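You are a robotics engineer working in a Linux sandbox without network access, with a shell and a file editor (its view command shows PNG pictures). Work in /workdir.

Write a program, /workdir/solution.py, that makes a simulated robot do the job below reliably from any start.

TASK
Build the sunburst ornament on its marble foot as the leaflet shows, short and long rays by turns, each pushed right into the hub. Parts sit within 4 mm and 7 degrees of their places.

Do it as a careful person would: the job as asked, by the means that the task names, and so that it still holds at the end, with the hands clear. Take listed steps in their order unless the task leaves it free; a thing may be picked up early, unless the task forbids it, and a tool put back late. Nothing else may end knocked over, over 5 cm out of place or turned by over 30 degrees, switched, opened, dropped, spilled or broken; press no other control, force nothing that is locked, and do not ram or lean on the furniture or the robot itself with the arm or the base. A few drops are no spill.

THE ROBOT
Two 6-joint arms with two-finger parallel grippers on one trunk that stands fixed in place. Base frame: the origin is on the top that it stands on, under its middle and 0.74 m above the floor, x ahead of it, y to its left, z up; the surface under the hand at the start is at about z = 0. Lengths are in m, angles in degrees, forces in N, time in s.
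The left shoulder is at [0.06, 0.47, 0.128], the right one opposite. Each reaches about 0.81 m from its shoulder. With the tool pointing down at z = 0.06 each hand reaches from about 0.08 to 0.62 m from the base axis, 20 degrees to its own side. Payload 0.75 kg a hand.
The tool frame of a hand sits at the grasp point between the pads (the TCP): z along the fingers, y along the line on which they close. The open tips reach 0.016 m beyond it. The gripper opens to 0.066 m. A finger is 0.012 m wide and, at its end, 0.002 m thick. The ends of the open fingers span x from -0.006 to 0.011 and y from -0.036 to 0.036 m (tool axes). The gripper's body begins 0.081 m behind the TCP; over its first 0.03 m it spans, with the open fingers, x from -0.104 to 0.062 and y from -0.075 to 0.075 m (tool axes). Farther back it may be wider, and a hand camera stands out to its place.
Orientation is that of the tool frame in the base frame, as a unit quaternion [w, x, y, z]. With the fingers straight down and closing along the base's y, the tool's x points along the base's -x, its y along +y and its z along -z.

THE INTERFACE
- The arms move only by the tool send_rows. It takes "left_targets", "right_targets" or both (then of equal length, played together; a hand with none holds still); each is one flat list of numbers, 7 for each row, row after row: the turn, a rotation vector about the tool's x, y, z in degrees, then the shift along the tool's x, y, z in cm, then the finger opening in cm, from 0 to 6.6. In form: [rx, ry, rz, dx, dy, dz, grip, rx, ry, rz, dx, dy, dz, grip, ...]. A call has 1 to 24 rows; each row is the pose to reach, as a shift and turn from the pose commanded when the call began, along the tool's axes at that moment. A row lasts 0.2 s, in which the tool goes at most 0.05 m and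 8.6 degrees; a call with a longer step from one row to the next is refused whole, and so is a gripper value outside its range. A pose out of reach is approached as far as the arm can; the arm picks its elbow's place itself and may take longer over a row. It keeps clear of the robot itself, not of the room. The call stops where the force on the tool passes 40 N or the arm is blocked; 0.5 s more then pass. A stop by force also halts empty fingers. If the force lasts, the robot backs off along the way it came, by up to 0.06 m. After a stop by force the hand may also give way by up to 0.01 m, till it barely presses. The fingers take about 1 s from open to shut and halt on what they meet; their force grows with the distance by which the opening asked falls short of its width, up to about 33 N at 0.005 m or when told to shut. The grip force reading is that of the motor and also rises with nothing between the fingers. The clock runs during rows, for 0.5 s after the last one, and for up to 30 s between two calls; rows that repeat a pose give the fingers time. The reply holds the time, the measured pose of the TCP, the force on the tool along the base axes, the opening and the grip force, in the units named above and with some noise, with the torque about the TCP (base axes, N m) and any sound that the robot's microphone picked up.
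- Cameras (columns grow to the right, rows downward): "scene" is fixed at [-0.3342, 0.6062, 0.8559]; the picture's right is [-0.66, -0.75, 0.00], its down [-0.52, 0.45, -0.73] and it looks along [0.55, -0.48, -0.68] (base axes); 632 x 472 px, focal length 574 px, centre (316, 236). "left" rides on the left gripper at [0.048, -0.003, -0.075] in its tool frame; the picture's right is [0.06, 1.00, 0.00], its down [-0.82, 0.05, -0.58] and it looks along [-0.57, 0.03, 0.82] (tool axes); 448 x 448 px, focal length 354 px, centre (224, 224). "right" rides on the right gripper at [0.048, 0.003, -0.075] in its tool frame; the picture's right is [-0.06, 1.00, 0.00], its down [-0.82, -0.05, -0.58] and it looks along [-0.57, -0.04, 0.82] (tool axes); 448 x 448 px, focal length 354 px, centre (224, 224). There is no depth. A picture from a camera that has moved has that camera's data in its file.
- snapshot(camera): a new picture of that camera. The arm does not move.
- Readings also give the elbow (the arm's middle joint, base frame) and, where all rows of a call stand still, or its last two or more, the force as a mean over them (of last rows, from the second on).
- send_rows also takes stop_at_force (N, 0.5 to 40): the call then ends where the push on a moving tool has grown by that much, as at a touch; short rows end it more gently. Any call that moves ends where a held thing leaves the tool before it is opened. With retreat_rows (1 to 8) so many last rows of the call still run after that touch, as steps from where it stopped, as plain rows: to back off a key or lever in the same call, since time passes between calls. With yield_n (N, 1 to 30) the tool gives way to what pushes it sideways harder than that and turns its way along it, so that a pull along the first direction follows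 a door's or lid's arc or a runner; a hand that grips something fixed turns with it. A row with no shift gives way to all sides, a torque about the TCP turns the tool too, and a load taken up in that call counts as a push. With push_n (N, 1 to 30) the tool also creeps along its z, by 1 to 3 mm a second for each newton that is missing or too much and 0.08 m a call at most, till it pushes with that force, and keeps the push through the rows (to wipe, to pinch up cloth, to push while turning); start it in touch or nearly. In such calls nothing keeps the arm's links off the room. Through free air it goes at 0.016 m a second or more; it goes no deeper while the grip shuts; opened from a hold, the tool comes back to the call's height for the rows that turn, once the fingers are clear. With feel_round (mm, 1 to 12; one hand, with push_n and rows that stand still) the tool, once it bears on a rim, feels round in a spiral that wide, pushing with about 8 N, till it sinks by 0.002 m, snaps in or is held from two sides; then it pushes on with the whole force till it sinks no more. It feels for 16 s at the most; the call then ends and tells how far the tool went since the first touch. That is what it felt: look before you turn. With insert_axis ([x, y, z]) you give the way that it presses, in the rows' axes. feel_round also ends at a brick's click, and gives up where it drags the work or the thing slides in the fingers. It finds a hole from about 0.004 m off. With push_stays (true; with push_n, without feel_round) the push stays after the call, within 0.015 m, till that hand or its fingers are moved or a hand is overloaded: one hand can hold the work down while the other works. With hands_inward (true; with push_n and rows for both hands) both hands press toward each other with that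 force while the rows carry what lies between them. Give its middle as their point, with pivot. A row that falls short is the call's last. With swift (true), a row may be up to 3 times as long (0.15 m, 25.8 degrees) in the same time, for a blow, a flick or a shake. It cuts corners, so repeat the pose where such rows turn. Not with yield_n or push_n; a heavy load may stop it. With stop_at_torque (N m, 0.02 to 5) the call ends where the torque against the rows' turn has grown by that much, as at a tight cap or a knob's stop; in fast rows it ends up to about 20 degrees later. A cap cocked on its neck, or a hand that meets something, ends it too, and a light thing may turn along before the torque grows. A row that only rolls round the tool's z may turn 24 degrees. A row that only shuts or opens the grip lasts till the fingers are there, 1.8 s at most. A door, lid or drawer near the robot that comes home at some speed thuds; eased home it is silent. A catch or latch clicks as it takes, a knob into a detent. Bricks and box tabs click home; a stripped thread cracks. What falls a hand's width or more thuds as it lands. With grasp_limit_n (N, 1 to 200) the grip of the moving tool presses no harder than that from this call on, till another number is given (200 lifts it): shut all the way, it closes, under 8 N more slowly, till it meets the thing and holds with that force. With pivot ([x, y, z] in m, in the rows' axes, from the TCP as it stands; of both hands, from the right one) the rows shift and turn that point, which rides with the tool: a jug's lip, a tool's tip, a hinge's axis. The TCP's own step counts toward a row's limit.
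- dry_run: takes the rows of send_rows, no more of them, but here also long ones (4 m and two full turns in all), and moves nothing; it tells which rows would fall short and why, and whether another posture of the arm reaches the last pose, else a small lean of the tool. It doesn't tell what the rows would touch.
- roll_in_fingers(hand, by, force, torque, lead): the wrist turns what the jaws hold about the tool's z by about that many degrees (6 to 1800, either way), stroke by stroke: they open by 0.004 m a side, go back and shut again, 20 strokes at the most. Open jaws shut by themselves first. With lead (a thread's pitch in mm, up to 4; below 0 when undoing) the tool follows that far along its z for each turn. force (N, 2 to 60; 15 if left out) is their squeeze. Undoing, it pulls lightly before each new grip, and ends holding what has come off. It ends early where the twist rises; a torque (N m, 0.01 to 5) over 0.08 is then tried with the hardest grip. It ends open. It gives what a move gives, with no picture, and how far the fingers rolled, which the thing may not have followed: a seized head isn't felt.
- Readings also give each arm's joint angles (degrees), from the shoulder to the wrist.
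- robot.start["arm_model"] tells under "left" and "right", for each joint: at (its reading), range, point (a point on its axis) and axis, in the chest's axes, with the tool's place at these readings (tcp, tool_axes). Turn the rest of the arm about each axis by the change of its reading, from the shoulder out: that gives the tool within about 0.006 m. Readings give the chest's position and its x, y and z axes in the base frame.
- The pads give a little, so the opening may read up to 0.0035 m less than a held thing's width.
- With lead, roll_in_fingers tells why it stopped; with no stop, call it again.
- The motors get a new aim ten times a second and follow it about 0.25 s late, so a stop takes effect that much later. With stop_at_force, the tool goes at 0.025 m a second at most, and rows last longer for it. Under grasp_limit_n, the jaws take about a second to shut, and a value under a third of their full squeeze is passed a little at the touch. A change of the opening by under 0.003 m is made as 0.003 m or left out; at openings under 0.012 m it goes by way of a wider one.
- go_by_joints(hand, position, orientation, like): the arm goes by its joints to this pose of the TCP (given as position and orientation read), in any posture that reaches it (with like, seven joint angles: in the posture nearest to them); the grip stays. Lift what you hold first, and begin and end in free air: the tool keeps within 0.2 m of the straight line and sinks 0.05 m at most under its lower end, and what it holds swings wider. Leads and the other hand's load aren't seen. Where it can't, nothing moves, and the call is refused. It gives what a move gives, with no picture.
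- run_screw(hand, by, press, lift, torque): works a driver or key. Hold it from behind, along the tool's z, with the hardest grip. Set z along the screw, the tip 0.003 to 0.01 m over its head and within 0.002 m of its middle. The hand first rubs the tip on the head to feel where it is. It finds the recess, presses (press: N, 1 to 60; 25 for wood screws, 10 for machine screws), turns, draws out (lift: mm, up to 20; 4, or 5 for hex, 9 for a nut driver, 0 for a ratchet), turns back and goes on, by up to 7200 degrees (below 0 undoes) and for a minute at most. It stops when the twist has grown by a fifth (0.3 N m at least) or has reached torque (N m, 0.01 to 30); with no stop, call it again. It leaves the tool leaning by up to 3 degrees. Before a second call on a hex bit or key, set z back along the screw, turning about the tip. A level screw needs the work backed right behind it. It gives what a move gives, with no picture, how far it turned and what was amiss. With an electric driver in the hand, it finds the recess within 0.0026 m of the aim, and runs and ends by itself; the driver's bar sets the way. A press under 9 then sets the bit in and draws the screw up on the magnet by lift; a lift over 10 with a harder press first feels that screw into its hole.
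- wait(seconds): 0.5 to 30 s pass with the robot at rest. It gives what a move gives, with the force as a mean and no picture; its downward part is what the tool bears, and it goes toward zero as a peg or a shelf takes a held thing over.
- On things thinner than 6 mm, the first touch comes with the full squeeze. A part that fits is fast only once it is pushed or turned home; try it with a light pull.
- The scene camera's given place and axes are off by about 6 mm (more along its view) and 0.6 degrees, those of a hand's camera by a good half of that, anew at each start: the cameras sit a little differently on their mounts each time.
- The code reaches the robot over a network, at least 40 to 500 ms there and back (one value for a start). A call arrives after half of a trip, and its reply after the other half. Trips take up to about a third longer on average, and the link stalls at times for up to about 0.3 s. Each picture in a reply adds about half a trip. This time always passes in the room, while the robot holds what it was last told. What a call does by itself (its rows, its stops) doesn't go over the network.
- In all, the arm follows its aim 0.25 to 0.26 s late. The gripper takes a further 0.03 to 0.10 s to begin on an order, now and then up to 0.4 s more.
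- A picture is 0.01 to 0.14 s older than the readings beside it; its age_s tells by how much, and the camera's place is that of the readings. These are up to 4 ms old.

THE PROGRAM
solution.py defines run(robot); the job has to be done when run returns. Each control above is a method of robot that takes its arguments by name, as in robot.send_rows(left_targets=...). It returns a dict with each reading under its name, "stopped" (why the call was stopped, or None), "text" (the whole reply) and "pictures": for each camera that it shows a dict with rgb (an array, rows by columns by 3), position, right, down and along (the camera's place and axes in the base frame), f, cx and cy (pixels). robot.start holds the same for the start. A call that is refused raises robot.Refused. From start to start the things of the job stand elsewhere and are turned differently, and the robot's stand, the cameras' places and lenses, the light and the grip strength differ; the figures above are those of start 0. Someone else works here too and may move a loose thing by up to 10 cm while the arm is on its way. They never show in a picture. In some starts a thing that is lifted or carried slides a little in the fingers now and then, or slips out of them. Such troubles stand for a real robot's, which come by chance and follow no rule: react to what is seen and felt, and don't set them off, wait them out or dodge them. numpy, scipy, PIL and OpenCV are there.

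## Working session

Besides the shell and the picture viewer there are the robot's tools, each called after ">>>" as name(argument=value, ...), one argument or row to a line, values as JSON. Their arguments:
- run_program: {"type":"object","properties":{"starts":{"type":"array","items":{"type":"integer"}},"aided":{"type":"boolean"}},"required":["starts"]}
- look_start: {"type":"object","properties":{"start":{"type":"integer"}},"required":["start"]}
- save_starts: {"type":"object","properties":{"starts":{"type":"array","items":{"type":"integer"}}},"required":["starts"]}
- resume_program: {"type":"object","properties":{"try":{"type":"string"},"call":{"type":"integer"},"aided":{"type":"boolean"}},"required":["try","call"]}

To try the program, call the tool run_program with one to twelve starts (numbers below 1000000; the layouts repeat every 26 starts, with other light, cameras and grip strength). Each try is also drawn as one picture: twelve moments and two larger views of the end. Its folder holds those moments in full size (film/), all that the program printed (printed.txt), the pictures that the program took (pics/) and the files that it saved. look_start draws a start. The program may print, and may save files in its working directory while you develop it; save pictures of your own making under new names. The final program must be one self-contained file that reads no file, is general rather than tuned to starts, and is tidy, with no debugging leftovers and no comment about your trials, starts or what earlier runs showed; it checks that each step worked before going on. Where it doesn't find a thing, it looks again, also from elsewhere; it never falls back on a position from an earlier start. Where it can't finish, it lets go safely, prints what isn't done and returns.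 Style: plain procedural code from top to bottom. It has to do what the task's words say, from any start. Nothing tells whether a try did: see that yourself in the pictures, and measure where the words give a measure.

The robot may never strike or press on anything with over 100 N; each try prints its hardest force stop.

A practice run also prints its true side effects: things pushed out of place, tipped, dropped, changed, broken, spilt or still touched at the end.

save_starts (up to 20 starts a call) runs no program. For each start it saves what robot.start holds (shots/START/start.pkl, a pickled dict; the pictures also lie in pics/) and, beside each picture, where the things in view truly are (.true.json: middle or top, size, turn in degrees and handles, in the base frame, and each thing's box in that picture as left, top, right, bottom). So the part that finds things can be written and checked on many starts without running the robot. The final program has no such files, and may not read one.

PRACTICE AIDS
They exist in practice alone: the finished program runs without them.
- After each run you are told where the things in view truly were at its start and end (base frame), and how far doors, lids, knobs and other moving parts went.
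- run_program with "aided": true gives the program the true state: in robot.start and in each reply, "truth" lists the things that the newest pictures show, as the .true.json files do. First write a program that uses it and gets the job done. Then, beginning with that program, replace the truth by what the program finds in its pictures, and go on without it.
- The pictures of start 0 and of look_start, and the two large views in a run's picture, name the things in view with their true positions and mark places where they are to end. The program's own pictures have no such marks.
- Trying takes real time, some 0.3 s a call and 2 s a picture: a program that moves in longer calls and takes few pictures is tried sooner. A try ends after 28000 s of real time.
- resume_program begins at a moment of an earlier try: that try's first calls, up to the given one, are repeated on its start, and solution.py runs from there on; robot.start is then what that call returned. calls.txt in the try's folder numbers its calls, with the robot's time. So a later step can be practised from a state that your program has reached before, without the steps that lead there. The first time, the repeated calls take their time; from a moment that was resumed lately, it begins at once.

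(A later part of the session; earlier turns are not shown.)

```bash
cd /workdir && cut -c1-260 runs/018_start10/printed.txt | head -330
```

```text
[7 t13 r13] go move_to_view left [-66. -17.  95.  11. 110.  63.] cost 1.4 best 1.4 of 39
[8 t13 r18] pic 8 left foot:0.71/1 <discover foot 0.71> hubH:0.92/1 hub:0.58/1 hubH:0.42/1 hub:0.06/1 <discover hub holder 0.75> <discover ray holder 0.00> <discover leaflet 0.00> <discover large bead 0.00> <discover small bead 0.00> hub:0.58/0
[10 t18 r22] go move_to_view left [-53.  -3.  70.  -2. 109.  84.] cost 1.7 best 1.7 of 48
[11 t18 r26] pic 11 left foot:0.78/1 hubH:0.91/0 rH:0.78/1 rH:0.74/1 <discover ray holder 0.78> <discover leaflet 0.00> largebead:0.54/1 <discover large bead 0.54> smallbead:0.54/1 <discover small bead 0.54> hub:0.57/2
[13 t24 r31] go move_to_view left [-69. -27.  76.  38. 105. 137.] cost 2.9 best 2.9 of 7
[14 t24 r34] pic 14 left foot:0.76/1 hubH:0.87/2 leaflet:0.98/1 <discover leaflet 0.98> hub:0.40/1
[18 t39 r49] go move_to_view left [ -40.   -0.   90.  -33.   94. -151.] cost 1.5 best 1.5 of 107
[19 t39 r51] pic 19 left foot:0.79/2 hub:0.62/3
[22 t47 r60] go move_to_view right [ 43. -12.  94.  29. 111.  63.] cost 1.0 best 1.0 of 123
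[23 t47 r61] pic 23 right rH:0.97/1 sr1:0.52/0 sr2:0.70/0 sr3:0.88/0 lr0:0.69/1 lr1:0.75/1 lr2:0.77/3
[25 t52 r67] go move_to_view right [ 34. -10. 109.  54.  69. 132.] cost 0.6 best 0.6 of 150
[26 t52 r69] pic 26 right foot:0.86/1 rH:0.94/5 largebead:0.75/2 smallbead:0.90/2 sr0:0.70/0 sr1:0.68/1 sr2:0.74/1 sr3:0.76/0 lr0:0.72/3 lr1:0.85/0 lr2:0.86/0
[28 t59 r75] go move_to_view right [ 37. -18. 124.  35.  78.  -1.] cost 1.2 best 1.2 of 142
[29 t59 r80]    foot on None [139.38  98.3   -0.12] rot [  0.02   0.   -89.97]
[29 t59 r80]    hub holder on None [211.78 266.01  -0.02] rot [   0.     -0.   -100.51]
[29 t59 r80]    ray holder on None [ 205.29 -187.15   -0.01] rot [   0.04   -0.01 -129.3 ]
[29 t59 r80]    leaflet on None [467.76 409.55  -0.  ] rot [ -0.    -0.   -76.44]
[29 t59 r80]    large bead on None [231.79   1.58  16.  ] rot [  -0.01    0.01 -161.93]
[29 t59 r80]    small bead on None [306.41  83.16  10.52] rot [  0.    -0.01 177.87]
[29 t59 r80]    hub on hub holder [-0.09  0.05 62.14] rot [ 0.05  0.18 -0.07]
[29 t59 r80]    short ray 0 on ray holder [-66.26 -26.04   8.88] rot [ 0.16 -0.1   0.06]
[29 t59 r80]    short ray 1 on ray holder [-22.13 -26.17   8.85] rot [-0.03 -0.02 -0.02]
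[29 t59 r80]    short ray 2 on ray holder [ 21.94 -26.42   8.85] rot [-0.25  0.1  -0.01]
[29 t59 r80]    short ray 3 on ray holder [ 66.17 -26.22   8.84] rot [-0.    0.05  0.04]
[29 t59 r80]    long ray 0 on ray holder [-44.3   25.97   8.85] rot [1.3  2.13 0.  ]
[29 t59 r80]    long ray 1 on ray holder [-0.07 26.07  8.83] rot [ 2.03 -0.14  0.01]
[29 t59 r80]    long ray 2 on ray holder [44.23 26.13  8.78] rot [-2.03  0.68  0.01]
[29 t59 r80]    left [ 0.13 -0.2   0.2  -0.17 -0.08  2.31] +- [0.34 0.31 0.26 0.09 0.15 0.34] cam [ 0.63 -1.23  3.98] rot [-0.15 -0.    0.02]
[29 t59 r80]    right [-0.29 -0.09 -0.01 -0.22  0.79 -0.27] +- [0.36 0.47 0.45 0.14 0.15 0.42] cam [ 2.34 -2.86  5.94] rot [0.23 0.32 0.03]
[29 t59 r80] pic 29 right 
[29 t59 r80] CHECKPOINT survey
[29 t59 r82] PICK large bead left
[30 t67 r89] grip left 56 -> 55.9 mm 0.0 N
[32 t71 r94] go close_on left [-61.  32.  78. -19.  71. -84.] cost 4.1 best 4.1 of 681
[33 t71 r96] pic 33 left largebead:0.74/2 largebead:0.74/2 smallbead:0.78/2
[34 t76 r101] creep 1 calls; miss [-0.61  0.87  1.73] rot [-0.1  -0.16  0.25]
[35 t76 r102] pic 35 left largebead:0.75/3 largebead:0.75/0
[36 t78 r105] grip left 0 -> 36.6 mm 22.6 N
[38 t80 r110] pic 38 left largebead:0.70/1 largebead:0.69/0 smallbead:0.79/0
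[38 t80 r110]   in hand pad [ 0.04 -0.22 -2.8 ] lean 18 roll 0 w 36.6
[38 t80 r110] PASS large bead left
[40 t88 r124] go hold_out left [-51.  45.  60. -67.  65. -34.] cost 5.8 best 5.8 of 24
[41 t88 r126] pic 41 left largebead:0.58/1 largebead:0.58/0 largebead:0.59/0 sr0:0.69/3 lr0:0.82/1 lr1:0.65/1
[42 t92 r134] grip right 56 -> 55.9 mm 0.0 N
[44 t98 r141] go close_on right [ 23.  15. 114.  73.  77.  82.] cost 4.0 best 4.0 of 247
[45 t98 r144] pic 45 right foot:0.86/4 rH:0.88/1 largebead:0.82/7 sr0:0.90/0 sr1:0.86/0 lr0:0.83/0 lr1:0.91/0
[47 t105 r154] creep 2 calls; miss [0.03 1.04 0.78] rot [-0.12 -0.12 -0.32]
[48 t105 r156] pic 48 right foot:0.82/1 rH:0.95/1 largebead:0.85/12 sr0:0.82/1 sr1:0.85/0 lr0:0.80/1
[49 t108 r160] grip right 0 -> 37.0 mm 23.1 N
[50 t110 r163] grip left 51 -> 50.7 mm 0.0 N
[52 t112 r168] pic 52 left rH:0.93/2 largebead:0.61/1 largebead:0.61/0 largebead:0.58/0 sr0:0.71/1 lr0:0.71/1 lr1:0.62/1
[53 t112 r172] pic 53 right foot:0.86/1 largebead:0.72/0 largebead:0.78/1 smallbead:0.88/2 sr0:0.88/0 lr0:0.88/1
[53 t112 r172]   in hand pad [ 0.38 -2.1   0.72] lean 114 roll 2 w 37.0
[53 t112 r172] INSERT large bead right
[57 t127 r192]    mouth [  0.45  -1.22 124.01] (entry 73) tilt 179.5 +-0.79 F [-5.8, -12.8, 1.1] off [-0.11  0.08 -0.26 -0.03  0.07 -0.4 ] w 36.6
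[57 t127 r192] go insert right [  64.   32.   82.   75.   62. -108.] cost 3.3 best 3.3 of 10
[60 t135 r204] grip left 66 -> 65.9 mm 0.0 N
[60 t135 r204] go move_to_view left [-44.   2. 117. -49.  78.  79.] cost 5.7 best 5.7 of 44
[61 t135 r208] pic 61 left foot:0.64/2 foot:0.68/2 foot:0.69/2 rH:0.58/2 largebead:0.49/1 largebead:0.50/0 largebead:0.47/1 sr3:0.41/1
[62 t135 r212] pic 62 right largebead:0.85/2
[62 t135 r212]    seen  [ 0.27 -0.52 92.58] tilt 0.3 +-0.70
[64 t143 r221] go move_to_view left [-71. -21. 127. -22.  45. -64.] cost 5.4 best 5.4 of 31
[65 t143 r223] pic 65 left foot:0.71/9 foot:0.77/2 largebead:0.71/5 largebead:0.72/0 smallbead:0.59/1 sr1:0.68/2
[66 t143 r226] pic 66 right largebead:0.83/1
[66 t143 r226]    seen  [-0.54  0.17 92.17] tilt 1.0 +-0.25
[67 t147 r230]    mouth [-0.07  0.6  75.57] (entry 73) tilt 0.3 +-0.24 F [2.1, 2.7, 3.7] off [ 0.08 -0.09  0.01 -0.15 -0.02 -0.12] w 36.6
[67 t147 r230] creep 1 calls; miss [ 0.55 -0.48 -0.13] rot [ 0.06 -0.09  0.29]
[68 t147 r232] pic 68 left foot:0.73/1 foot:0.74/1 largebead:0.77/1 largebead:0.79/0 smallbead:0.63/0
[69 t147 r235] pic 69 right largebead:0.83/0
[69 t147 r235]    seen  [ 0.42  0.56 74.84] tilt 0.4 +-0.20
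[70 t150 r239]    mouth [ 0.29 -0.1  67.02] (entry 73) tilt 0.3 +-0.20 F [1.6, 2.6, 3.7] off [ 0.01 -0.13  0.3   0.48 -0.25 -0.48] w 36.6
[71 t150 r241] pic 71 left foot:0.73/0 foot:0.75/0 largebead:0.76/2 largebead:0.77/0 smallbead:0.66/0
[71 t150 r241]    seen  [ 0.26 -0.06 67.02] tilt 0.3 +-0.18
[72 t153 r246]    mouth [ 0.41 -0.39 56.43] (entry 73) tilt 0.2 +-0.18 F [1.8, 2.6, 4.3] off [-0.04  0.01 -0.04  0.16  0.02 -0.22] w 36.6
[73 t155 r248]    mouth [ 0.18 -0.53 47.58] (entry 73) tilt 0.2 +-0.18 F [1.2, 1.9, 3.9] off [-0.04  0.05  0.06  0.17 -0.09 -0.34] w 36.6
[74 t156 r251]    mouth [ 0.19 -0.66 36.91] (entry 73) tilt 0.3 +-0.18 F [1.9, 2.1, 4.6] off [-0.04 -0.04  0.11  0.2  -0.13 -0.37] w 36.6
[75 t158 r254]    mouth [ 0.06 -0.63 27.33] (entry 73) tilt 0.2 +-0.18 F [2.8, 1.4, 3.6] off [-0.05  0.01  0.07  0.13 -0.08 -0.33] w 36.6
[76 t160 r257]    mouth [ 0.65 -0.8  17.04] (entry 73) tilt 0.3 +-0.19 F [2.1, 1.6, 4.6] off [-0.03  0.06 -0.11  0.06 -0.1  -0.22] w 36.6
[77 t161 r260]    mouth [ 0.47 -1.01  7.1 ] (entry 73) tilt 0.2 +-0.19 F [0.9, 2.3, 4.8] off [-0.05  0.05 -0.11 -0.03 -0.09 -0.13] w 36.6
[78 t163 r263]    mouth [-0.46 -0.92  0.82] (entry 73) tilt 0.5 +-0.19 F [1.0, -0.2, 8.1] off [-0.04  0.35 -0.12 -0.37 -0.16 -0.31] w 36.6
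[79 t163 r265] pic 79 left foot:0.64/1 foot:0.67/0 foot:0.67/0 largebead:0.82/7 smallbead:0.57/1 sr1:0.59/0
[79 t163 r265]    seen  [ 0.17 -0.28  0.95] tilt 0.3 +-0.34
[80 t166 r270] grip right 51 -> 50.7 mm 0.0 N
[82 t169 r276] pic 82 right foot:0.73/17 foot:0.75/3 largebead:0.84/1
[83 t169 r279] pic 83 left foot:0.71/0 foot:0.72/0 largebead:0.77/2 largebead:0.81/2 smallbead:0.60/0
[83 t169 r279]    seen  [0.45 0.02 0.13] tilt 0.9 +-0.46
[83 t169 r279] FITTED large bead foot [0.45 0.02 0.13] True
[83 t169 r279] CHECKPOINT fitted large bead
[83 t169 r281] PICK small bead left
[84 t176 r288] grip left 46 -> 45.9 mm 0.1 N
[88 t188 r303] go close_on left [ -50.   16.  104.  -18.   49. -122.] cost 4.5 best 4.5 of 379
[89 t188 r305] pic 89 left smallbead:0.76/3 smallbead:0.77/0
[90 t193 r310] creep 1 calls; miss [ 0.2   0.08 -0.47] rot [-0.09 -0.07 -0.13]
[91 t193 r312] pic 91 left smallbead:0.87/1
[92 t196 r316] grip left 0 -> 26.6 mm 23.2 N
[94 t198 r321] pic 94 left smallbead:0.83/0
[94 t198 r321]   in hand pad [-0.34  0.59  0.2 ] lean 18 roll -0 w 26.6
[94 t198 r321] INSERT small bead left
[96 t202 r329]    mouth [ 0.14  0.67 61.17] (entry 41) tilt 0.1 +-0.21 F [-0.1, -0.3, 2.4] off [-0.04 -0.03  0.05 -0.09  0.03 -0.08] w 26.6
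[96 t202 r329] go insert left [-68.   6. 101. -18.  75. -81.] cost 1.9 best 1.9 of 26
[99 t210 r342] grip right 66 -> 65.9 mm 0.0 N
[99 t210 r342] go move_to_view right [ 69.   6. 114.  68.  31. -44.] cost 6.7 best 6.7 of 4
[100 t210 r344] pic 100 right foot:0.82/4 hubH:0.88/1 leaflet:0.76/6 largebead:0.73/6 smallbead:0.85/1 hub:0.54/3
[101 t210 r347] pic 101 left foot:0.91/3 largebead:0.87/6 smallbead:0.74/1 smallbead:0.74/0
[101 t210 r347]    seen  [-0.2  -0.48 59.02] tilt 0.5 +-0.20
[102 t214 r352]    mouth [ 0.36 -0.5  42.88] (entry 41) tilt 0.2 +-0.19 F [0.0, -1.9, 5.0] off [ 0.1  -0.3   0.13 -0.03 -0.09 -0.1 ] w 26.6
[102 t214 r352] creep 1 calls; miss [ 0.16 -0.2   1.44] rot [-0.28 -0.    0.15]
[103 t214 r354] pic 103 right foot:0.82/3 hubH:0.88/1 largebead:0.73/1 smallbead:0.81/2 hub:0.51/1
[104 t214 r358] pic 104 left foot:0.91/2 largebead:0.93/3 smallbead:0.79/1
[104 t214 r358]    seen  [ 0.43 -0.54 42.09] tilt 0.4 +-0.15
[105 t218 r361]    mouth [ 0.21  0.11 37.16] (entry 41) tilt 0.2 +-0.15 F [0.8, -0.5, 4.1] off [ 0.05  0.18  0.08 -0.1  -0.05  0.18] w 26.6
[106 t218 r363] pic 106 right foot:0.81/3 hubH:0.86/1 largebead:0.70/1 smallbead:0.76/0 smallbead:0.82/0 hub:0.49/0
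[106 t218 r363]    seen  [ 0.21  0.11 37.14] tilt 0.2 +-0.15
[107 t220 r366]    mouth [ 0.39  0.32 27.66] (entry 41) tilt 0.2 +-0.15 F [0.9, -0.8, 4.6] off [ 0.03  0.08  0.03 -0.08  0.08  0.12] w 26.6
[108 t222 r369]    mouth [ 0.4   0.04 17.35] (entry 41) tilt 0.2 +-0.15 F [0.9, -0.4, 5.1] off [ 0.07  0.08 -0.03 -0.08  0.17  0.15] w 26.6
[109 t224 r371]    mouth [0.74 0.12 7.36] (entry 41) tilt 0.2 +-0.14 F [1.1, -1.0, 4.9] off [ 0.06  0.05  0.03 -0.05  0.17  0.17] w 26.6
[110 t225 r374]    mouth [0.66 0.02 0.19] (entry 41) tilt 0.2 +-0.14 F [1.7, -0.4, 11.3] off [ 0.01  0.3   0.25  0.   -0.33  0.23] w 26.6
[111 t225 r376] pic 111 right foot:0.92/3 hubH:0.71/0 largebead:0.72/9 smallbead:0.75/0 smallbead:0.77/0
[111 t225 r376]    seen  [0.6  0.   0.26] tilt 0.1 +-0.42
[112 t229 r382] grip left 41 -> 40.7 mm 0.0 N
[114 t231 r386] pic 114 left foot:0.89/3 largebead:0.72/2 smallbead:0.90/1
[115 t231 r388] pic 115 right foot:0.85/2 hubH:0.87/0 largebead:0.74/6 smallbead:0.80/2
[115 t231 r388]    seen  [ 0.88 -0.13  0.37] tilt 1.1 +-0.15
[115 t231 r388] FITTED small bead foot [ 0.88 -0.13  0.37] True
[115 t231 r388] CHECKPOINT fitted small bead
[115 t231 r389] PICK hub left
[116 t235 r392] grip left 36 -> 35.5 mm 0.1 N
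[118 t239 r397] go close_on left [ -8. -22. 148. -51.  66. -60.] cost 2.3 best 2.3 of 246
[119 t239 r399] pic 119 left hubH:0.86/2 hub:0.62/4 hub:0.63/0 hub:0.61/0
[120 t243 r403] creep 1 calls; miss [ 0.27 -1.12 -0.59] rot [ 0.32 -0.1   0.3 ]
[121 t243 r406] pic 121 left hubH:0.77/2 hubH:0.78/0 hub:0.53/3 hub:0.55/0 hub:0.53/0
[122 t246 r409] grip left 0 -> 17.8 mm 23.6 N
[124 t248 r415] pic 124 left hub:0.52/0 hub:0.51/0 hub:0.52/0
[124 t248 r415]   in hand pad [ 0.12  0.33 12.31] lean 45 roll -1 w 17.8
[124 t248 r415] INSERT hub left
[126 t253 r423]    mouth [-3.21  0.2  36.28] (entry 20) tilt 0.5 +-0.38 F [0.9, -0.8, 2.9] off [-0.08  0.13 -0.62 -0.17  0.08 -0.36] w 17.8
[126 t253 r423] go insert left [ -71.  -20.  131.  -26.   28. -142.] cost 1.0 best 1.0 of 1
[128 t255 r427] go move_to_view right [ 73.   7. 105.  41.  34. -17.] cost 3.0 best 3.0 of 80
[129 t255 r429] pic 129 right foot:0.88/2 hubH:0.90/2 leaflet:0.87/4 largebead:0.83/3 smallbead:0.73/1 hub:0.78/2
[130 t255 r433] pic 130 left hub:0.65/5 hub:0.65/0 hub:0.65/0
[130 t255 r433]    seen  [-3.19  1.55 35.93] tilt 0.9 +-0.18
[131 t260 r440]    mouth [-2.1  -1.   20.94] (entry 20) tilt 0.6 +-0.19 F [-0.4, -0.6, 2.7] off [-0.29 -0.02 -0.19  0.71 -0.56 -0.75] w 17.8
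[132 t262 r443]    mouth [-0.9  -1.01 21.62] (entry 20) tilt 0.2 +-0.19 F [-0.2, 0.1, 3.4] off [ 0.21  0.07 -0.29 -0.18  0.2   0.04] w 17.8
[133 t264 r446]    mouth [-0.22  0.51 22.6 ] (entry 20) tilt 0.2 +-0.19 F [2.4, 0.8, 2.5] off [-0.06 -0.01 -0.07 -0.1   0.14  0.52] w 17.8
[133 t264 r446] creep 3 calls; miss [-0.44 -0.5   0.14] rot [ 0.15 -0.01 -0.49]
[134 t264 r449] pic 134 right foot:0.88/2 hubH:0.90/0 leaflet:0.87/3 largebead:0.83/4 smallbead:0.74/1 hub:0.77/11 hub:0.79/0
[135 t264 r453] pic 135 left hub:0.64/3 hub:0.66/0 hub:0.66/0
[135 t264 r453]    seen  [-0.04  1.98 22.61] tilt 0.2 +-0.15
[136 t269 r458]    mouth [-1.18 -0.99 22.93] (entry 20) tilt 0.3 +-0.15 F [-0.3, -1.1, 3.7] off [-0.08  0.12  0.    0.12 -0.48 -0.13] w 17.8
[137 t271 r462]    mouth [ 0.41  0.6  22.58] (entry 20) tilt 0.2 +-0.15 F [-0.9, -0.2, 4.1] off [ 0.11 -0.15  0.11 -0.6   0.12  0.57] w 17.8
[138 t273 r465]    mouth [-0.17 -0.37 23.41] (entry 20) tilt 0.1 +-0.15 F [0.3, 0.2, 4.1] off [ 0.07  0.05  0.1  -0.32 -0.19  0.24] w 17.8
[138 t273 r465] creep 3 calls; miss [ 0.17  0.36 -0.41] rot [-0.05 -0.1   0.14]
[139 t273 r467] pic 139 right foot:0.86/1 hubH:0.91/0 leaflet:0.86/2 largebead:0.85/3 smallbead:0.80/0 hub:0.72/11 hub:0.76/0
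[140 t273 r472] pic 140 left hub:0.64/2 hub:0.65/0 hub:0.65/0
[140 t273 r472]    seen  [ 0.26  0.98 22.76] tilt 0.2 +-0.14
[141 t278 r478]    mouth [ 0.75 -0.74 22.85] (entry 20) tilt 0.2 +-0.14 F [-0.4, -0.6, 3.3] off [-0.14 -0.13 -0.01  1.2  -0.06 -1.36] w 17.8
[142 t280 r482]    mouth [ 0.68 -0.2  23.2 ] (entry 20) tilt 0.1 +-0.14 F [0.4, 0.0, 3.0] off [-0.06 -0.13  0.15  0.38 -0.14 -0.48] w 17.8
[143 t282 r486]    mouth [-0.01 -0.48 22.58] (entry 20) tilt 0.1 +-0.14 F [0.8, -1.2, 3.4] off [ 0.13 -0.04 -0.01 -0.19  0.03  0.15] w 17.8
[143 t282 r486] creep 3 calls; miss [-0.3   0.48  0.29] rot [-0.02 -0.08  0.1 ]
[144 t282 r488] pic 144 right foot:0.89/2 hubH:0.90/0 leaflet:0.86/2 largebead:0.86/1 smallbead:0.78/0 hub:0.74/3 hub:0.74/0
[145 t282 r493] pic 145 left hub:0.66/2 hub:0.66/0 hub:0.66/0
[145 t282 r493]    seen  [ 0.33  0.67 22.66] tilt 0.1 +-0.13
[146 t287 r497]    mouth [-0.03  0.45 14.87] (entry 20) tilt 0.0 +-0.13 F [0.1, 1.4, 3.7] off [-0.07  0.01  0.08 -0.15 -0.09  0.21] w 17.8
[147 t287 r500] pic 147 right foot:0.94/2 hubH:0.90/0 leaflet:0.86/2 largebead:0.86/1 smallbead:0.77/0 hub:0.74/2 hub:0.76/0
[147 t287 r500]    seen  [-0.01  0.43 14.86] tilt 0.0 +-0.13
[148 t290 r504]    mouth [-0.62  0.14  6.17] (entry 20) tilt 0.1 +-0.13 F [-0.3, -0.1, 4.2] off [-0.13  0.15 -0.11  0.31 -0.08 -0.41] w 17.8
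[149 t292 r507]    mouth [0.62 0.2  0.2 ] (entry 20) tilt 0.5 +-0.13 F [-0.5, 3.8, 9.0] off [-0.13  0.4   0.06  0.44 -0.13 -0.3 ] w 17.8
[150 t292 r509] pic 150 right foot:0.94/1 hubH:0.89/0 leaflet:0.86/2 largebead:0.87/0 smallbead:0.76/0 hub:0.70/1 hub:0.71/0
< truncated lines 170-177 >
...0 right
[155 t306 r538] grip right 31 -> 30.7 mm 0.1 N
[159 t318 r552] go close_on right [  56.   29.   74.   14.  103. -151.] cost 1.5 best 1.5 of 322
[160 t318 r554] pic 160 right rH:0.90/7 sr0:0.73/5 sr0:0.82/0 sr1:0.86/1 lr0:0.76/6
[161 t323 r558] creep 1 calls; miss [ 0.18 -0.59  1.04] rot [-0.17  0.1   0.24]
[162 t323 r560] pic 162 right sr0:0.81/1 sr1:0.84/1 lr0:0.82/9
[163 t326 r564] grip right 0 -> 11.5 mm 22.6 N
[165 t328 r569] pic 165 right sr0:0.78/1 sr1:0.86/0 lr0:0.83/6
[165 t328 r569]   in hand pad [ 0.74 -0.27 63.88] lean -31 roll 0 w 11.5
[165 t328 r569] INSERT short ray 0 right
[167 t332 r575]    mouth [ 0.75  1.05 42.  ] (entry 22) tilt 0.4 +-0.64 F [1.7, 1.5, 4.9] off [-0.07 -0.05  0.26  0.54 -0.26  0.17] w 11.5
[167 t332 r575] go insert right [  67.   21.   67.   40.   80. -115.] cost 0.3 best 0.3 of 17
[170 t340 r587] grip left 66 -> 65.9 mm 0.1 N
[170 t340 r587] go move_to_view left [-42. -17. 142. -95.  63. -61.] cost 3.4 best 3.4 of 73
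[171 t340 r590] pic 171 left foot:0.72/2 foot:0.71/2 rH:0.81/5 largebead:0.68/3 smallbead:0.52/5 hub:0.56/2 hub:0.59/0 hub:0.60/0 sr0:0.67/1 sr0:0.69/1 sr0:0.59/1 sr1:0.52/2 sr2:0.57/3 sr3:0.58/0 lr0:0.45/1 lr1:0.52/1 lr2:0.61/0
[172 t340 r594] pic 172 right sr0:0.68/1 sr0:0.73/0 sr0:0.73/0
[172 t340 r594]    seen  [ 2.62  2.14 40.25] tilt 0.9 +-0.21
[173 t344 r597]    mouth [ 0.9   1.14 25.49] (entry 22) tilt 0.2 +-0.19 F [0.7, 0.5, 5.5] off [ 0.08  0.07  0.01  0.22 -0.17  0.08] w 11.5
[174 t346 r600]    mouth [ 2.33 -0.21 24.03] (entry 22) tilt 0.6 +-0.19 F [-2.0, -5.3, 1.0] off [ 0.01 -0.24  0.23  0.22 -0.57 -0.24] w 11.5
[175 t348 r603]    mouth [-0.35  0.05 24.66] (entry 22) tilt 0.2 +-0.19 F [0.7, -0.2, 5.1] off [-0.04  0.07 -0.15  0.02  0.26  0.07] w 11.5
[175 t348 r603] creep 3 calls; miss [ 0.17 -0.36  0.29] rot [ 0.14  0.09 -0.06]
[176 t348 r605] pic 176 left foot:0.70/1 foot:0.70/5 rH:0.81/2 largebead:0.67/3 smallbead:0.58/3 hub:0.58/1 hub:0.59/0 hub:0.55/0 sr0:0.75/1 sr0:0.76/0 sr1:0.51/1 sr2:0.55/3 sr3:0.61/0 lr0:0.46/1 lr1:0.60/1 lr2:0.63/0
[177 t348 r609] pic 177 right sr0:0.72/1 sr0:0.74/0
[177 t348 r609]    seen  [ 0.18  0.51 24.6 ] tilt 0.2 +-0.17
[178 t352 r612]    mouth [-0.32  0.37 17.8 ] (entry 22) tilt 0.1 +-0.17 F [1.7, 1.7, 5.1] off [ 0.07  0.17 -0.07 -0.05  0.02  0.01] w 11.5
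[179 t352 r616] pic 179 left foot:0.72/1 foot:0.71/3 rH:0.82/1 largebead:0.69/3 smallbead:0.65/2 hub:0.60/0 hub:0.60/0 hub:0.57/0 sr0:0.81/0 sr1:0.52/1 sr2:0.56/3 sr3:0.66/0 lr0:0.47/1 lr1:0.54/1 lr2:0.62/0
[179 t352 r616]    seen  [-0.32  0.37 17.85] tilt 0.1 +-0.16
[180 t355 r622]    mouth [-0.61  0.3   7.74] (entry 22) tilt 0.1 +-0.16 F [0.9, 0.6, 5.0] off [ 0.01  0.03  0.01 -0.03  0.1  -0.02] w 11.5
[181 t357 r627]    mouth [-1.95  0.12  0.46] (entry 22) tilt 0.4 +-0.16 F [1.3, 0.8, 6.7] off [ 0.1   0.31  0.06 -0.27 -0.03  0.01] w 11.5
[182 t357 r630] pic 182 left foot:0.71/1 foot:0.71/1 rH:0.84/1 largebead:0.71/3 smallbead:0.67/1 hub:0.33/7 hub:0.58/0 hub:0.58/0 sr0:0.80/0 sr1:0.53/1 sr2:0.54/3 sr3:0.68/0 lr0:0.46/1 lr1:0.56/1 lr2:0.65/0
[182 t357 r630]    seen  [-1.    0.34  1.37] tilt 1.9 +-0.84
[183 t361 r639] grip right 26 -> 25.5 mm 0.0 N
[185 t363 r644] pic 185 right hub:0.77/4 hub:0.74/0 sr0:0.74/2 sr0:0.73/1
[186 t363 r648] pic 186 left foot:0.71/1 foot:0.71/2 rH:0.82/1 largebead:0.74/2 smallbead:0.66/1 hub:0.60/4 hub:0.60/0 hub:0.60/0 sr0:0.67/3 sr0:0.76/1 sr0:0.75/1 sr1:0.56/2 sr2:0.55/3 sr3:0.70/0 lr0:0.47/1 lr1:0.56/1 lr2:0.63/0
[186 t363 r648]    seen  [-0.12  0.06  0.91] tilt 6.4 +-2.03
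[186 t363 r648] FITTED short ray 0 hub [-0.12  0.06  0.91] True
[186 t363 r648] CHECKPOINT fitted short ray 0
[186 t363 r651] PICK short ray 3 right
[189 t375 r662] grip right 31 -> 30.7 mm 0.1 N
[189 t375 r662] go close_on right [  56.   -9.  123.   19.   75. -121.] cost 1.4 best 1.4 of 223
[190 t375 r664] pic 190 right rH:0.97/1 sr2:0.71/1 sr3:0.74/1 sr3:0.75/0 lr2:0.78/1
[192 t381 r670] creep 2 calls; miss [-0.11 -0.86 -1.17] rot [ 0.24 -0.28  0.11]
[193 t381 r672] pic 193 right sr2:0.65/2 sr3:0.81/1 lr2:0.30/1
[194 t384 r675] grip right 0 -> 11.8 mm 22.8 N
[196 t385 r680] pic 196 right sr2:0.79/0 sr3:0.72/1 sr3:0.70/0
[196 t385 r680]   in hand pad [ 0.67 -1.16 64.56] lean -20 roll -0 w 11.8
[196 t385 r680] INSERT short ray 3 right
[199 t398 r698]    mouth [ 2.37  0.98 42.9 ] (entry 22) tilt 0.5 +-0.52 F [2.4, 1.2, 4.6] off [ 0.03  0.17 -0.27  0.28  0.39 -0.17] w 11.8
[199 t398 r698] go insert right [ 62.   1. 127.  95.  43. 133.] cost 0.7 best 0.7 of 22
[201 t400 r701] go move_to_view left [-49.   3. 108. -61.  74. -83.] cost 4.0 best 4.0 of 80
[202 t400 r704] pic 202 left foot:0.72/3 foot:0.77/0 largebead:0.71/3 smallbead:0.87/2 hub:0.66/3 hub:0.68/0 hub:0.68/0 sr0:0.51/9 sr3:0.61/2 sr3:0.63/3 sr3:0.76/4
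[203 t400 r708] pic 203 right foot:0.78/2 largebead:0.61/2 hub:0.60/8 hub:0.72/0 hub:0.70/0 sr3:0.55/1 sr3:0.55/0 sr3:0.58/0
[203 t400 r708]    seen  [ 4.45  1.25 43.75] tilt 0.7 +-0.64
[205 t408 r714] go move_to_view left [-46.  49.  77. -84. 119. -99.] cost 5.5 best 5.5 of 74
[206 t408 r717] pic 206 left foot:0.80/11 largebead:0.61/7 smallbead:0.56/0 hub:0.43/1 hub:0.54/1 hub:0.50/0 sr0:0.91/3 sr3:0.49/6 sr3:0.54/1 sr3:0.44/2
[207 t408 r720] pic 207 right foot:0.78/3 largebead:0.66/0 hub:0.73/16 hub:0.75/1 sr3:0.52/1 sr3:0.63/7 sr3:0.64/2
[207 t408 r720]    seen  [ 6.27 -2.15 37.75] tilt 2.6 +-0.68
[209 t416 r729] go move_to_view left [-70.  -2.  96. -20.  75. -47.] cost 6.6 best 6.6 of 75
[210 t416 r731] pic 210 left foot:0.93/0 rH:0.78/0 largebead:0.86/3 hub:0.65/1 hub:0.67/0 hub:0.64/0 sr0:0.54/6 sr3:0.26/2 sr3:0.61/5 sr3:0.49/5 lr0:0.48/0
[211 t416 r735] pic 211 right foot:0.79/3 largebead:0.61/1 hub:0.76/1 hub:0.77/0 sr3:0.49/1 sr3:0.60/5 sr3:0.55/1
[211 t416 r735]    seen  [ 7.56 -2.24 38.4 ] tilt 2.1 +-0.70
[212 t420 r738]    mouth [ 2.03  0.27 26.05] (entry 22) tilt 0.4 +-0.74 F [-3.2, -9.9, 0.0] off [-0.    0.21 -0.34  0.1   0.28 -0.25] w 11.8
[213 t422 r740]    mouth [ 0.35  0.4  25.07] (entry 22) tilt 0.1 +-0.74 F [-4.3, -8.8, 1.1] off [ 0.12 -0.08  0.01  0.03 -0.15  0.25] w 11.8
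[213 t422 r740] creep 2 calls; miss [ 0.19  0.47 -0.16] rot [ 0.02 -0.05 -0.18]
[214 t422 r743] pic 214 left foot:0.91/2 rH:0.70/1 largebead:0.78/3 hub:0.61/2 hub:0.64/0 hub:0.35/2 sr0:0.57/6 sr3:0.31/7 sr3:0.61/4 sr3:0.52/2
[215 t422 r747] pic 215 right foot:0.92/1 largebead:0.72/2 hub:0.67/1 hub:0.68/0 hub:0.67/0 sr0:0.88/2 sr3:0.58/3 sr3:0.60/0 sr3:0.58/0
[215 t422 r747]    seen  [-1.12  4.59 30.32] tilt 1.5 +-0.16
[216 t428 r752]    mouth [-0.54 -0.2  24.83] (entry 22) tilt 0.2 +-0.15 F [-3.5, -9.6, 0.6] off [-0.07 -0.   -0.09 -0.44  0.02  0.55] w 11.8
[216 t428 r752] creep 1 calls; miss [ 0.08 -0.58  0.16] rot [ 0.15  0.13 -0.18]
[217 t428 r755] pic 217 left foot:0.93/1 rH:0.78/0 largebead:0.88/2 hub:0.62/1 hub:0.63/0 hub:0.60/0 sr0:0.54/5 sr3:0.69/1 sr3:0.71/0
[218 t428 r758] pic 218 right foot:0.95/2 largebead:0.71/4 hub:0.61/1 hub:0.64/0 hub:0.63/0 sr0:0.86/2 sr3:0.66/2 sr3:0.67/0 sr3:0.64/0
[218 t428 r758]    seen  [-0.74  0.66 24.78] tilt 0.4 +-0.12
[219 t433 r762]    mouth [ 0.67  0.01 24.42] (entry 22) tilt 0.1 +-0.12 F [-3.0, -9.2, 1.3] off [-0.07 -0.09  0.11  0.22  0.15 -0.04] w 11.8
[220 t434 r765]    mouth [ 0.65  0.48 24.69] (entry 22) tilt 0.2 +-0.12 F [-3.2, -10.0, 0.1] off [ 0.02 -0.07  0.13  0.34  0.1  -0.22] w 11.8
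[221 t436 r768]    mouth [ 0.11 -0.3  26.  ] (entry 22) tilt 0.2 +-0.12 F [-3.5, -9.6, 1.3] off [ 0.    0.24 -0.08  0.43  0.1  -0.33] w 11.8
[221 t436 r768] creep 3 calls; miss [-0.65 -0.01 -0.82] rot [-0.18 -0.07 -0.09]
[222 t436 r770] pic 222 left foot:0.93/2 rH:0.77/1 largebead:0.87/1 hub:0.61/2 hub:0.63/0 hub:0.63/0 sr0:0.57/6 sr3:0.71/2 sr3:0.72/0
[223 t436 r773] pic 223 right foot:0.94/0 largebead:0.75/1 hub:0.60/1 hub:0.58/0 hub:0.56/0 sr0:0.89/1 sr3:0.67/1 sr3:0.68/0 sr3:0.69/0
[223 t436 r773]    seen  [-0.25  0.22 26.06] tilt 0.0 +-0.10
[224 t440 r777]    mouth [-0.85  0.21 16.17] (entry 22) tilt 0.1 +-0.09 F [-4.1, -10.6, 0.6] off [-0.01 -0.02  0.1  -0.05  0.01  0.11] w 11.8
[225 t440 r780] pic 225 left foot:0.93/1 rH:0.75/0 largebead:0.90/2 hub:0.60/1 hub:0.61/0 hub:0.57/0 sr0:0.57/6 sr3:0.78/0
[225 t440 r780]    seen  [-0.85  0.21 16.17] tilt 0.1 +-0.09
[226 t443 r786]    mouth [-0.18  0.4   7.04] (entry 22) tilt 0.1 +-0.09 F [-3.6, -10.1, 1.5] off [ 0.09  0.05 -0.09 -0.15 -0.12 -0.04] w 11.8
[227 t445 r791]    mouth [-2.51  0.96 -1.25] (entry 22) tilt 0.3 +-0.09 F [-4.1, -18.9, 4.3] off [ 0.29  0.31 -0.07  0.11 -0.37 -0.1 ] w 11.8
[228 t445 r794] pic 228 left foot:0.94/0 largebead:0.85/2 hub:0.16/3 hub:0.62/1 hub:0.56/0 sr0:0.56/3 sr3:0.83/0
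[228 t445 r794]    seen  [-2.3   0.13  0.79] tilt 3.1 +-0.87
[229 t448 r802] grip right 26 -> 25.5 mm 0.0 N
[231 t451 r807] pic 231 right foot:0.92/0 largebead:0.76/1 hub:0.62/11 hub:0.64/1 hub:0.68/0 sr0:0.65/11 sr3:0.62/7 sr3:0.62/1 sr3:0.61/0
[232 t451 r811] pic 232 left foot:0.93/1 rH:0.74/0 largebead:0.87/3 hub:0.58/17 hub:0.65/1 hub:0.66/0 sr0:0.42/8 sr3:0.69/2 sr3:0.74/1
[232 t451 r811]    seen  [-0.42  0.45  1.3 ] tilt 5.3 +-0.23
[232 t451 r811] FITTED short ray 3 hub [-0.42  0.45  1.3 ] True
[232 t451 r811] CHECKPOINT fitted short ray 3
[232 t451 r813] PICK short ray 1 left
[233 t458 r817] grip left 31 -> 30.7 mm 0.1 N
[237 t471 r831] go close_on left [-67.  38.  63. -36.  57.  66.] cost 1.8 best 1.8 of 94
[238 t471 r834] pic 238 left rH:0.94/2 sr1:0.68/2 sr1:0.72/0 sr1:0.58/0 sr2:0.64/4 lr0:0.84/7 lr1:0.73/3
[240 t477 r839] creep 2 calls; miss [0.08 0.22 0.06] rot [-0.21 -0.12 -0.09]
[241 t477 r841] pic 241 left rH:0.93/3 sr1:0.70/1 sr1:0.71/0 sr2:0.63/6
[242 t480 r844] grip left 0 -> 11.5 mm 22.6 N
[244 t482 r848] pic 244 left rH:0.94/0 sr1:0.71/1 sr1:0.75/1 sr2:0.78/1 lr0:0.71/4 lr1:0.84/5 lr2:0.82/1
[244 t482 r848]   in hand pad [-0.5  -0.51 65.59] lean -41 roll 1 w 11.5
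[244 t482 r848] INSERT short ray 1 left
[246 t488 r855]    mouth [ 0.59  1.63 41.4 ] (entry 22) tilt 0.5 +-1.00 F [6.6, -9.8, -0.1] off [ 0.1  -0.1   0.26 -0.33  0.17  0.25] w 11.5
[246 t488 r855] go insert left [-54.  -1.  96. -37. 101. 150.] cost 0.4 best 0.4 of 23
[250 t497 r868] grip right 66 -> 65.9 mm 0.0 N
[250 t497 r868] go move_to_view right [ 72.   5. 118. 123.  34.   2.] cost 4.1 best 4.1 of 46
[251 t497 r870] pic 251 right foot:0.96/1 hubH:0.72/2 leaflet:0.83/2 hub:0.67/3 hub:0.74/0 hub:0.74/0 sr0:0.55/45 sr1:0.70/1 sr1:0.70/0 sr3:0.53/2
[252 t497 r874] pic 252 left sr1:0.72/1 sr1:0.73/0
[252 t497 r874]    seen  [-0.64  1.73 42.86] tilt 0.2 +-0.26
[253 t502 r877]    mouth [-0.    1.57 25.21] (entry 22) tilt 0.3 +-0.23 F [1.8, -0.1, 4.1] off [-0.09  0.02  0.12 -0.18  0.04  0.18] w 11.5
[254 t504 r880]    mouth [-0.91  0.11 25.08] (entry 22) tilt 0.2 +-0.23 F [1.2, -0.3, 4.0] off [-0.06 -0.1   0.06 -0.08 -0.25 -0.12] w 11.5
[255 t505 r883]    mouth [-0.15 -0.26 24.91] (entry 22) tilt 0.1 +-0.23 F [1.2, -0.2, 5.0] off [ 0.02  0.11 -0.16  0.05  0.16  0.24] w 11.5
[255 t505 r883] creep 3 calls; miss [-0.16 -0.07  0.25] rot [-0.09  0.07 -0.25]
[256 t505 r886] pic 256 right foot:0.96/1 hubH:0.80/2 leaflet:0.81/2 hub:0.68/1 hub:0.73/0 hub:0.44/1 sr0:0.57/46 sr1:0.63/1 sr1:0.64/0 sr1:0.68/1 sr3:0.49/1
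[257 t505 r889] pic 257 left sr1:0.73/1 sr1:0.73/0
[257 t505 r889]    seen  [-0.81  0.31 24.27] tilt 0.1 +-0.20
[258 t509 r892]    mouth [ 0.72  0.23 16.95] (entry 22) tilt 0.4 +-0.19 F [0.7, 0.3, 4.6] off [-0.15  0.07 -0.06  0.19  0.05 -0.39] w 11.5
[259 t509 r895] pic 259 right foot:0.96/0 hubH:0.84/1 leaflet:0.77/2 hub:0.71/1 hub:0.76/0 sr0:0.58/25 sr1:0.67/1 sr1:0.73/0 sr1:0.71/0 sr3:0.52/2
[259 t509 r895]    seen  [ 0.66  0.18 16.97] tilt 0.5 +-0.18
[260 t512 r901]    mouth [0.84 0.57 7.25] (entry 22) tilt 0.4 +-0.17 F [0.7, 0.4, 4.4] off [-0.02  0.12 -0.01 -0.04  0.18 -0.29] w 11.5
[261 t514 r906]    mouth [1.09 0.22 0.51] (entry 22) tilt 0.5 +-0.17 F [1.7, 0.6, 11.3] off [-0.12  0.44  0.15  0.03 -0.28 -0.23] w 11.5
[262 t514 r909] pic 262 right foot:0.97/1 hubH:0.82/1 leaflet:0.76/1 hub:0.67/1 hub:0.75/0 hub:0.46/1 sr0:0.41/38 sr1:0.71/0 sr1:0.72/0 sr3:0.56/0
[262 t514 r909]    seen  [1.11 0.32 0.64] tilt 0.5 +-0.43
[263 t517 r914] grip left 26 -> 25.5 mm 0.1 N
[265 t519 r919] pic 265 left sr0:0.74/6 sr1:0.85/3
[266 t519 r922] pic 266 right foot:0.97/0 hubH:0.85/1 leaflet:0.79/1 hub:0.70/6 hub:0.76/0 sr0:0.63/2 sr1:0.66/1 sr1:0.69/1 sr1:0.67/0 sr3:0.56/4
[266 t519 r922]    seen  [0.74 0.31 0.8 ] tilt 2.8 +-0.24
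[266 t519 r922] FITTED short ray 1 hub [0.74 0.31 0.8 ] True
[266 t519 r922] CHECKPOINT fitted short ray 1
[266 t519 r924] PICK short ray 2 left
[271 t537 r939] grip left 31 -> 30.7 mm 0.0 N
[271 t537 r939] go close_on left [-64.  41.  80. -89.  48. 114.] cost 2.7 best 2.7 of 23
[272 t537 r941] pic 272 left rH:0.77/2 sr2:0.50/10 sr2:0.56/0 sr2:0.31/1 lr1:0.81/4 lr2:0.79/1
[273 t540 r944] creep 1 calls; miss [ 0.68 -0.02  0.48] rot [-0.04 -0.1   0.2 ]
[274 t540 r946] pic 274 left rH:0.79/2 sr2:0.40/2 sr2:0.45/1 sr2:0.36/0 lr2:0.85/1
[275 t543 r949] grip left 0 -> 11.5 mm 23.1 N
[277 t545 r954] pic 277 left sr2:0.62/9 sr2:0.63/4 sr2:0.18/1 lr2:0.80/0
[277 t545 r954]   in hand pad [ 9.    1.61 62.92] lean -64 roll 0 w 11.5
[277 t545 r954] INSERT short ray 2 left
[280 t558 r972]    mouth [-1.31  0.63 42.08] (entry 22) tilt 0.1 +-1.00 F [8.2, -5.7, -4.1] off [-0.05  0.04 -0.05 -0.27  0.25 -0.11] w 11.5
[280 t558 r972] go insert left [ -36.    0.  126.  -51.   99. -144.] cost 0.8 best 0.8 of 19
[282 t563 r979] go move_to_view right [ 73.  23.  70.  30.  52. 151.] cost 4.7 best 4.7 of 48
[283 t563 r981] pic 283 right foot:0.83/4 hubH:0.89/2 largebead:0.69/1 hub:0.71/5 hub:0.79/0 sr0:0.56/5 sr1:0.66/3 sr2:0.35/1 sr2:0.54/7 sr2:0.21/9 sr3:0.74/3
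[284 t563 r984] pic 284 left sr2:0.71/3 sr2:0.76/1
[284 t563 r984]    seen  [-3.59 -6.77 42.06] tilt 0.8 +-0.26
[285 t568 r987]    mouth [ 1.11  2.79 24.58] (entry 22) tilt 0.4 +-0.24 F [-5.0, 5.9, 1.5] off [-0.11  0.16  0.46 -0.24  0.16  0.23] w 11.5
[286 t570 r990]    mouth [ 0.25  0.18 24.84] (entry 22) tilt 0.2 +-0.24 F [-4.7, 6.2, 0.8] off [ 0.09  0.15  0.09 -0.18  0.17 -0.16] w 11.5
[286 t570 r990] creep 2 calls; miss [ 0.25  0.18 -0.16] rot [0.37 0.06 0.36]
[287 t570 r992] pic 287 right foot:0.84/5 hubH:0.91/1 largebead:0.70/1 hub:0.74/2 hub:0.74/0 sr0:0.53/4 sr1:0.66/1 sr2:0.70/1 sr2:0.70/0 sr3:0.75/2
[288 t570 r995] pic 288 left sr2:0.67/1 sr2:0.71/1 sr2:0.53/0
[288 t570 r995]    seen  [ 0.54  1.05 24.73] tilt 0.2 +-0.20
[289 t574 r998]    mouth [-0.14  0.67 25.32] (entry 22) tilt 0.1 +-0.20 F [-5.5, 7.4, 2.4] off [-0.1   0.06  0.02 -0.13  0.04 -0.11] w 11.5
[290 t576 r1001]    mouth [ 0.32  0.17 24.28] (entry 22) tilt 0.0 +-0.20 F [-5.5, 6.7, 0.2] off [ 0.1  -0.06  0.13  0.05  0.07  0.09] w 11.5
[290 t576 r1001] creep 2 calls; miss [0.77 0.24 0.07] rot [0.05 0.02 0.02]
[291 t576 r1003] pic 291 right foot:0.83/4 hubH:0.92/1 largebead:0.69/1 hub:0.73/2 hub:0.78/0 sr0:0.55/2 sr1:0.68/1 sr2:0.66/1 sr2:0.65/0 sr2:0.74/6 sr3:0.71/2
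```

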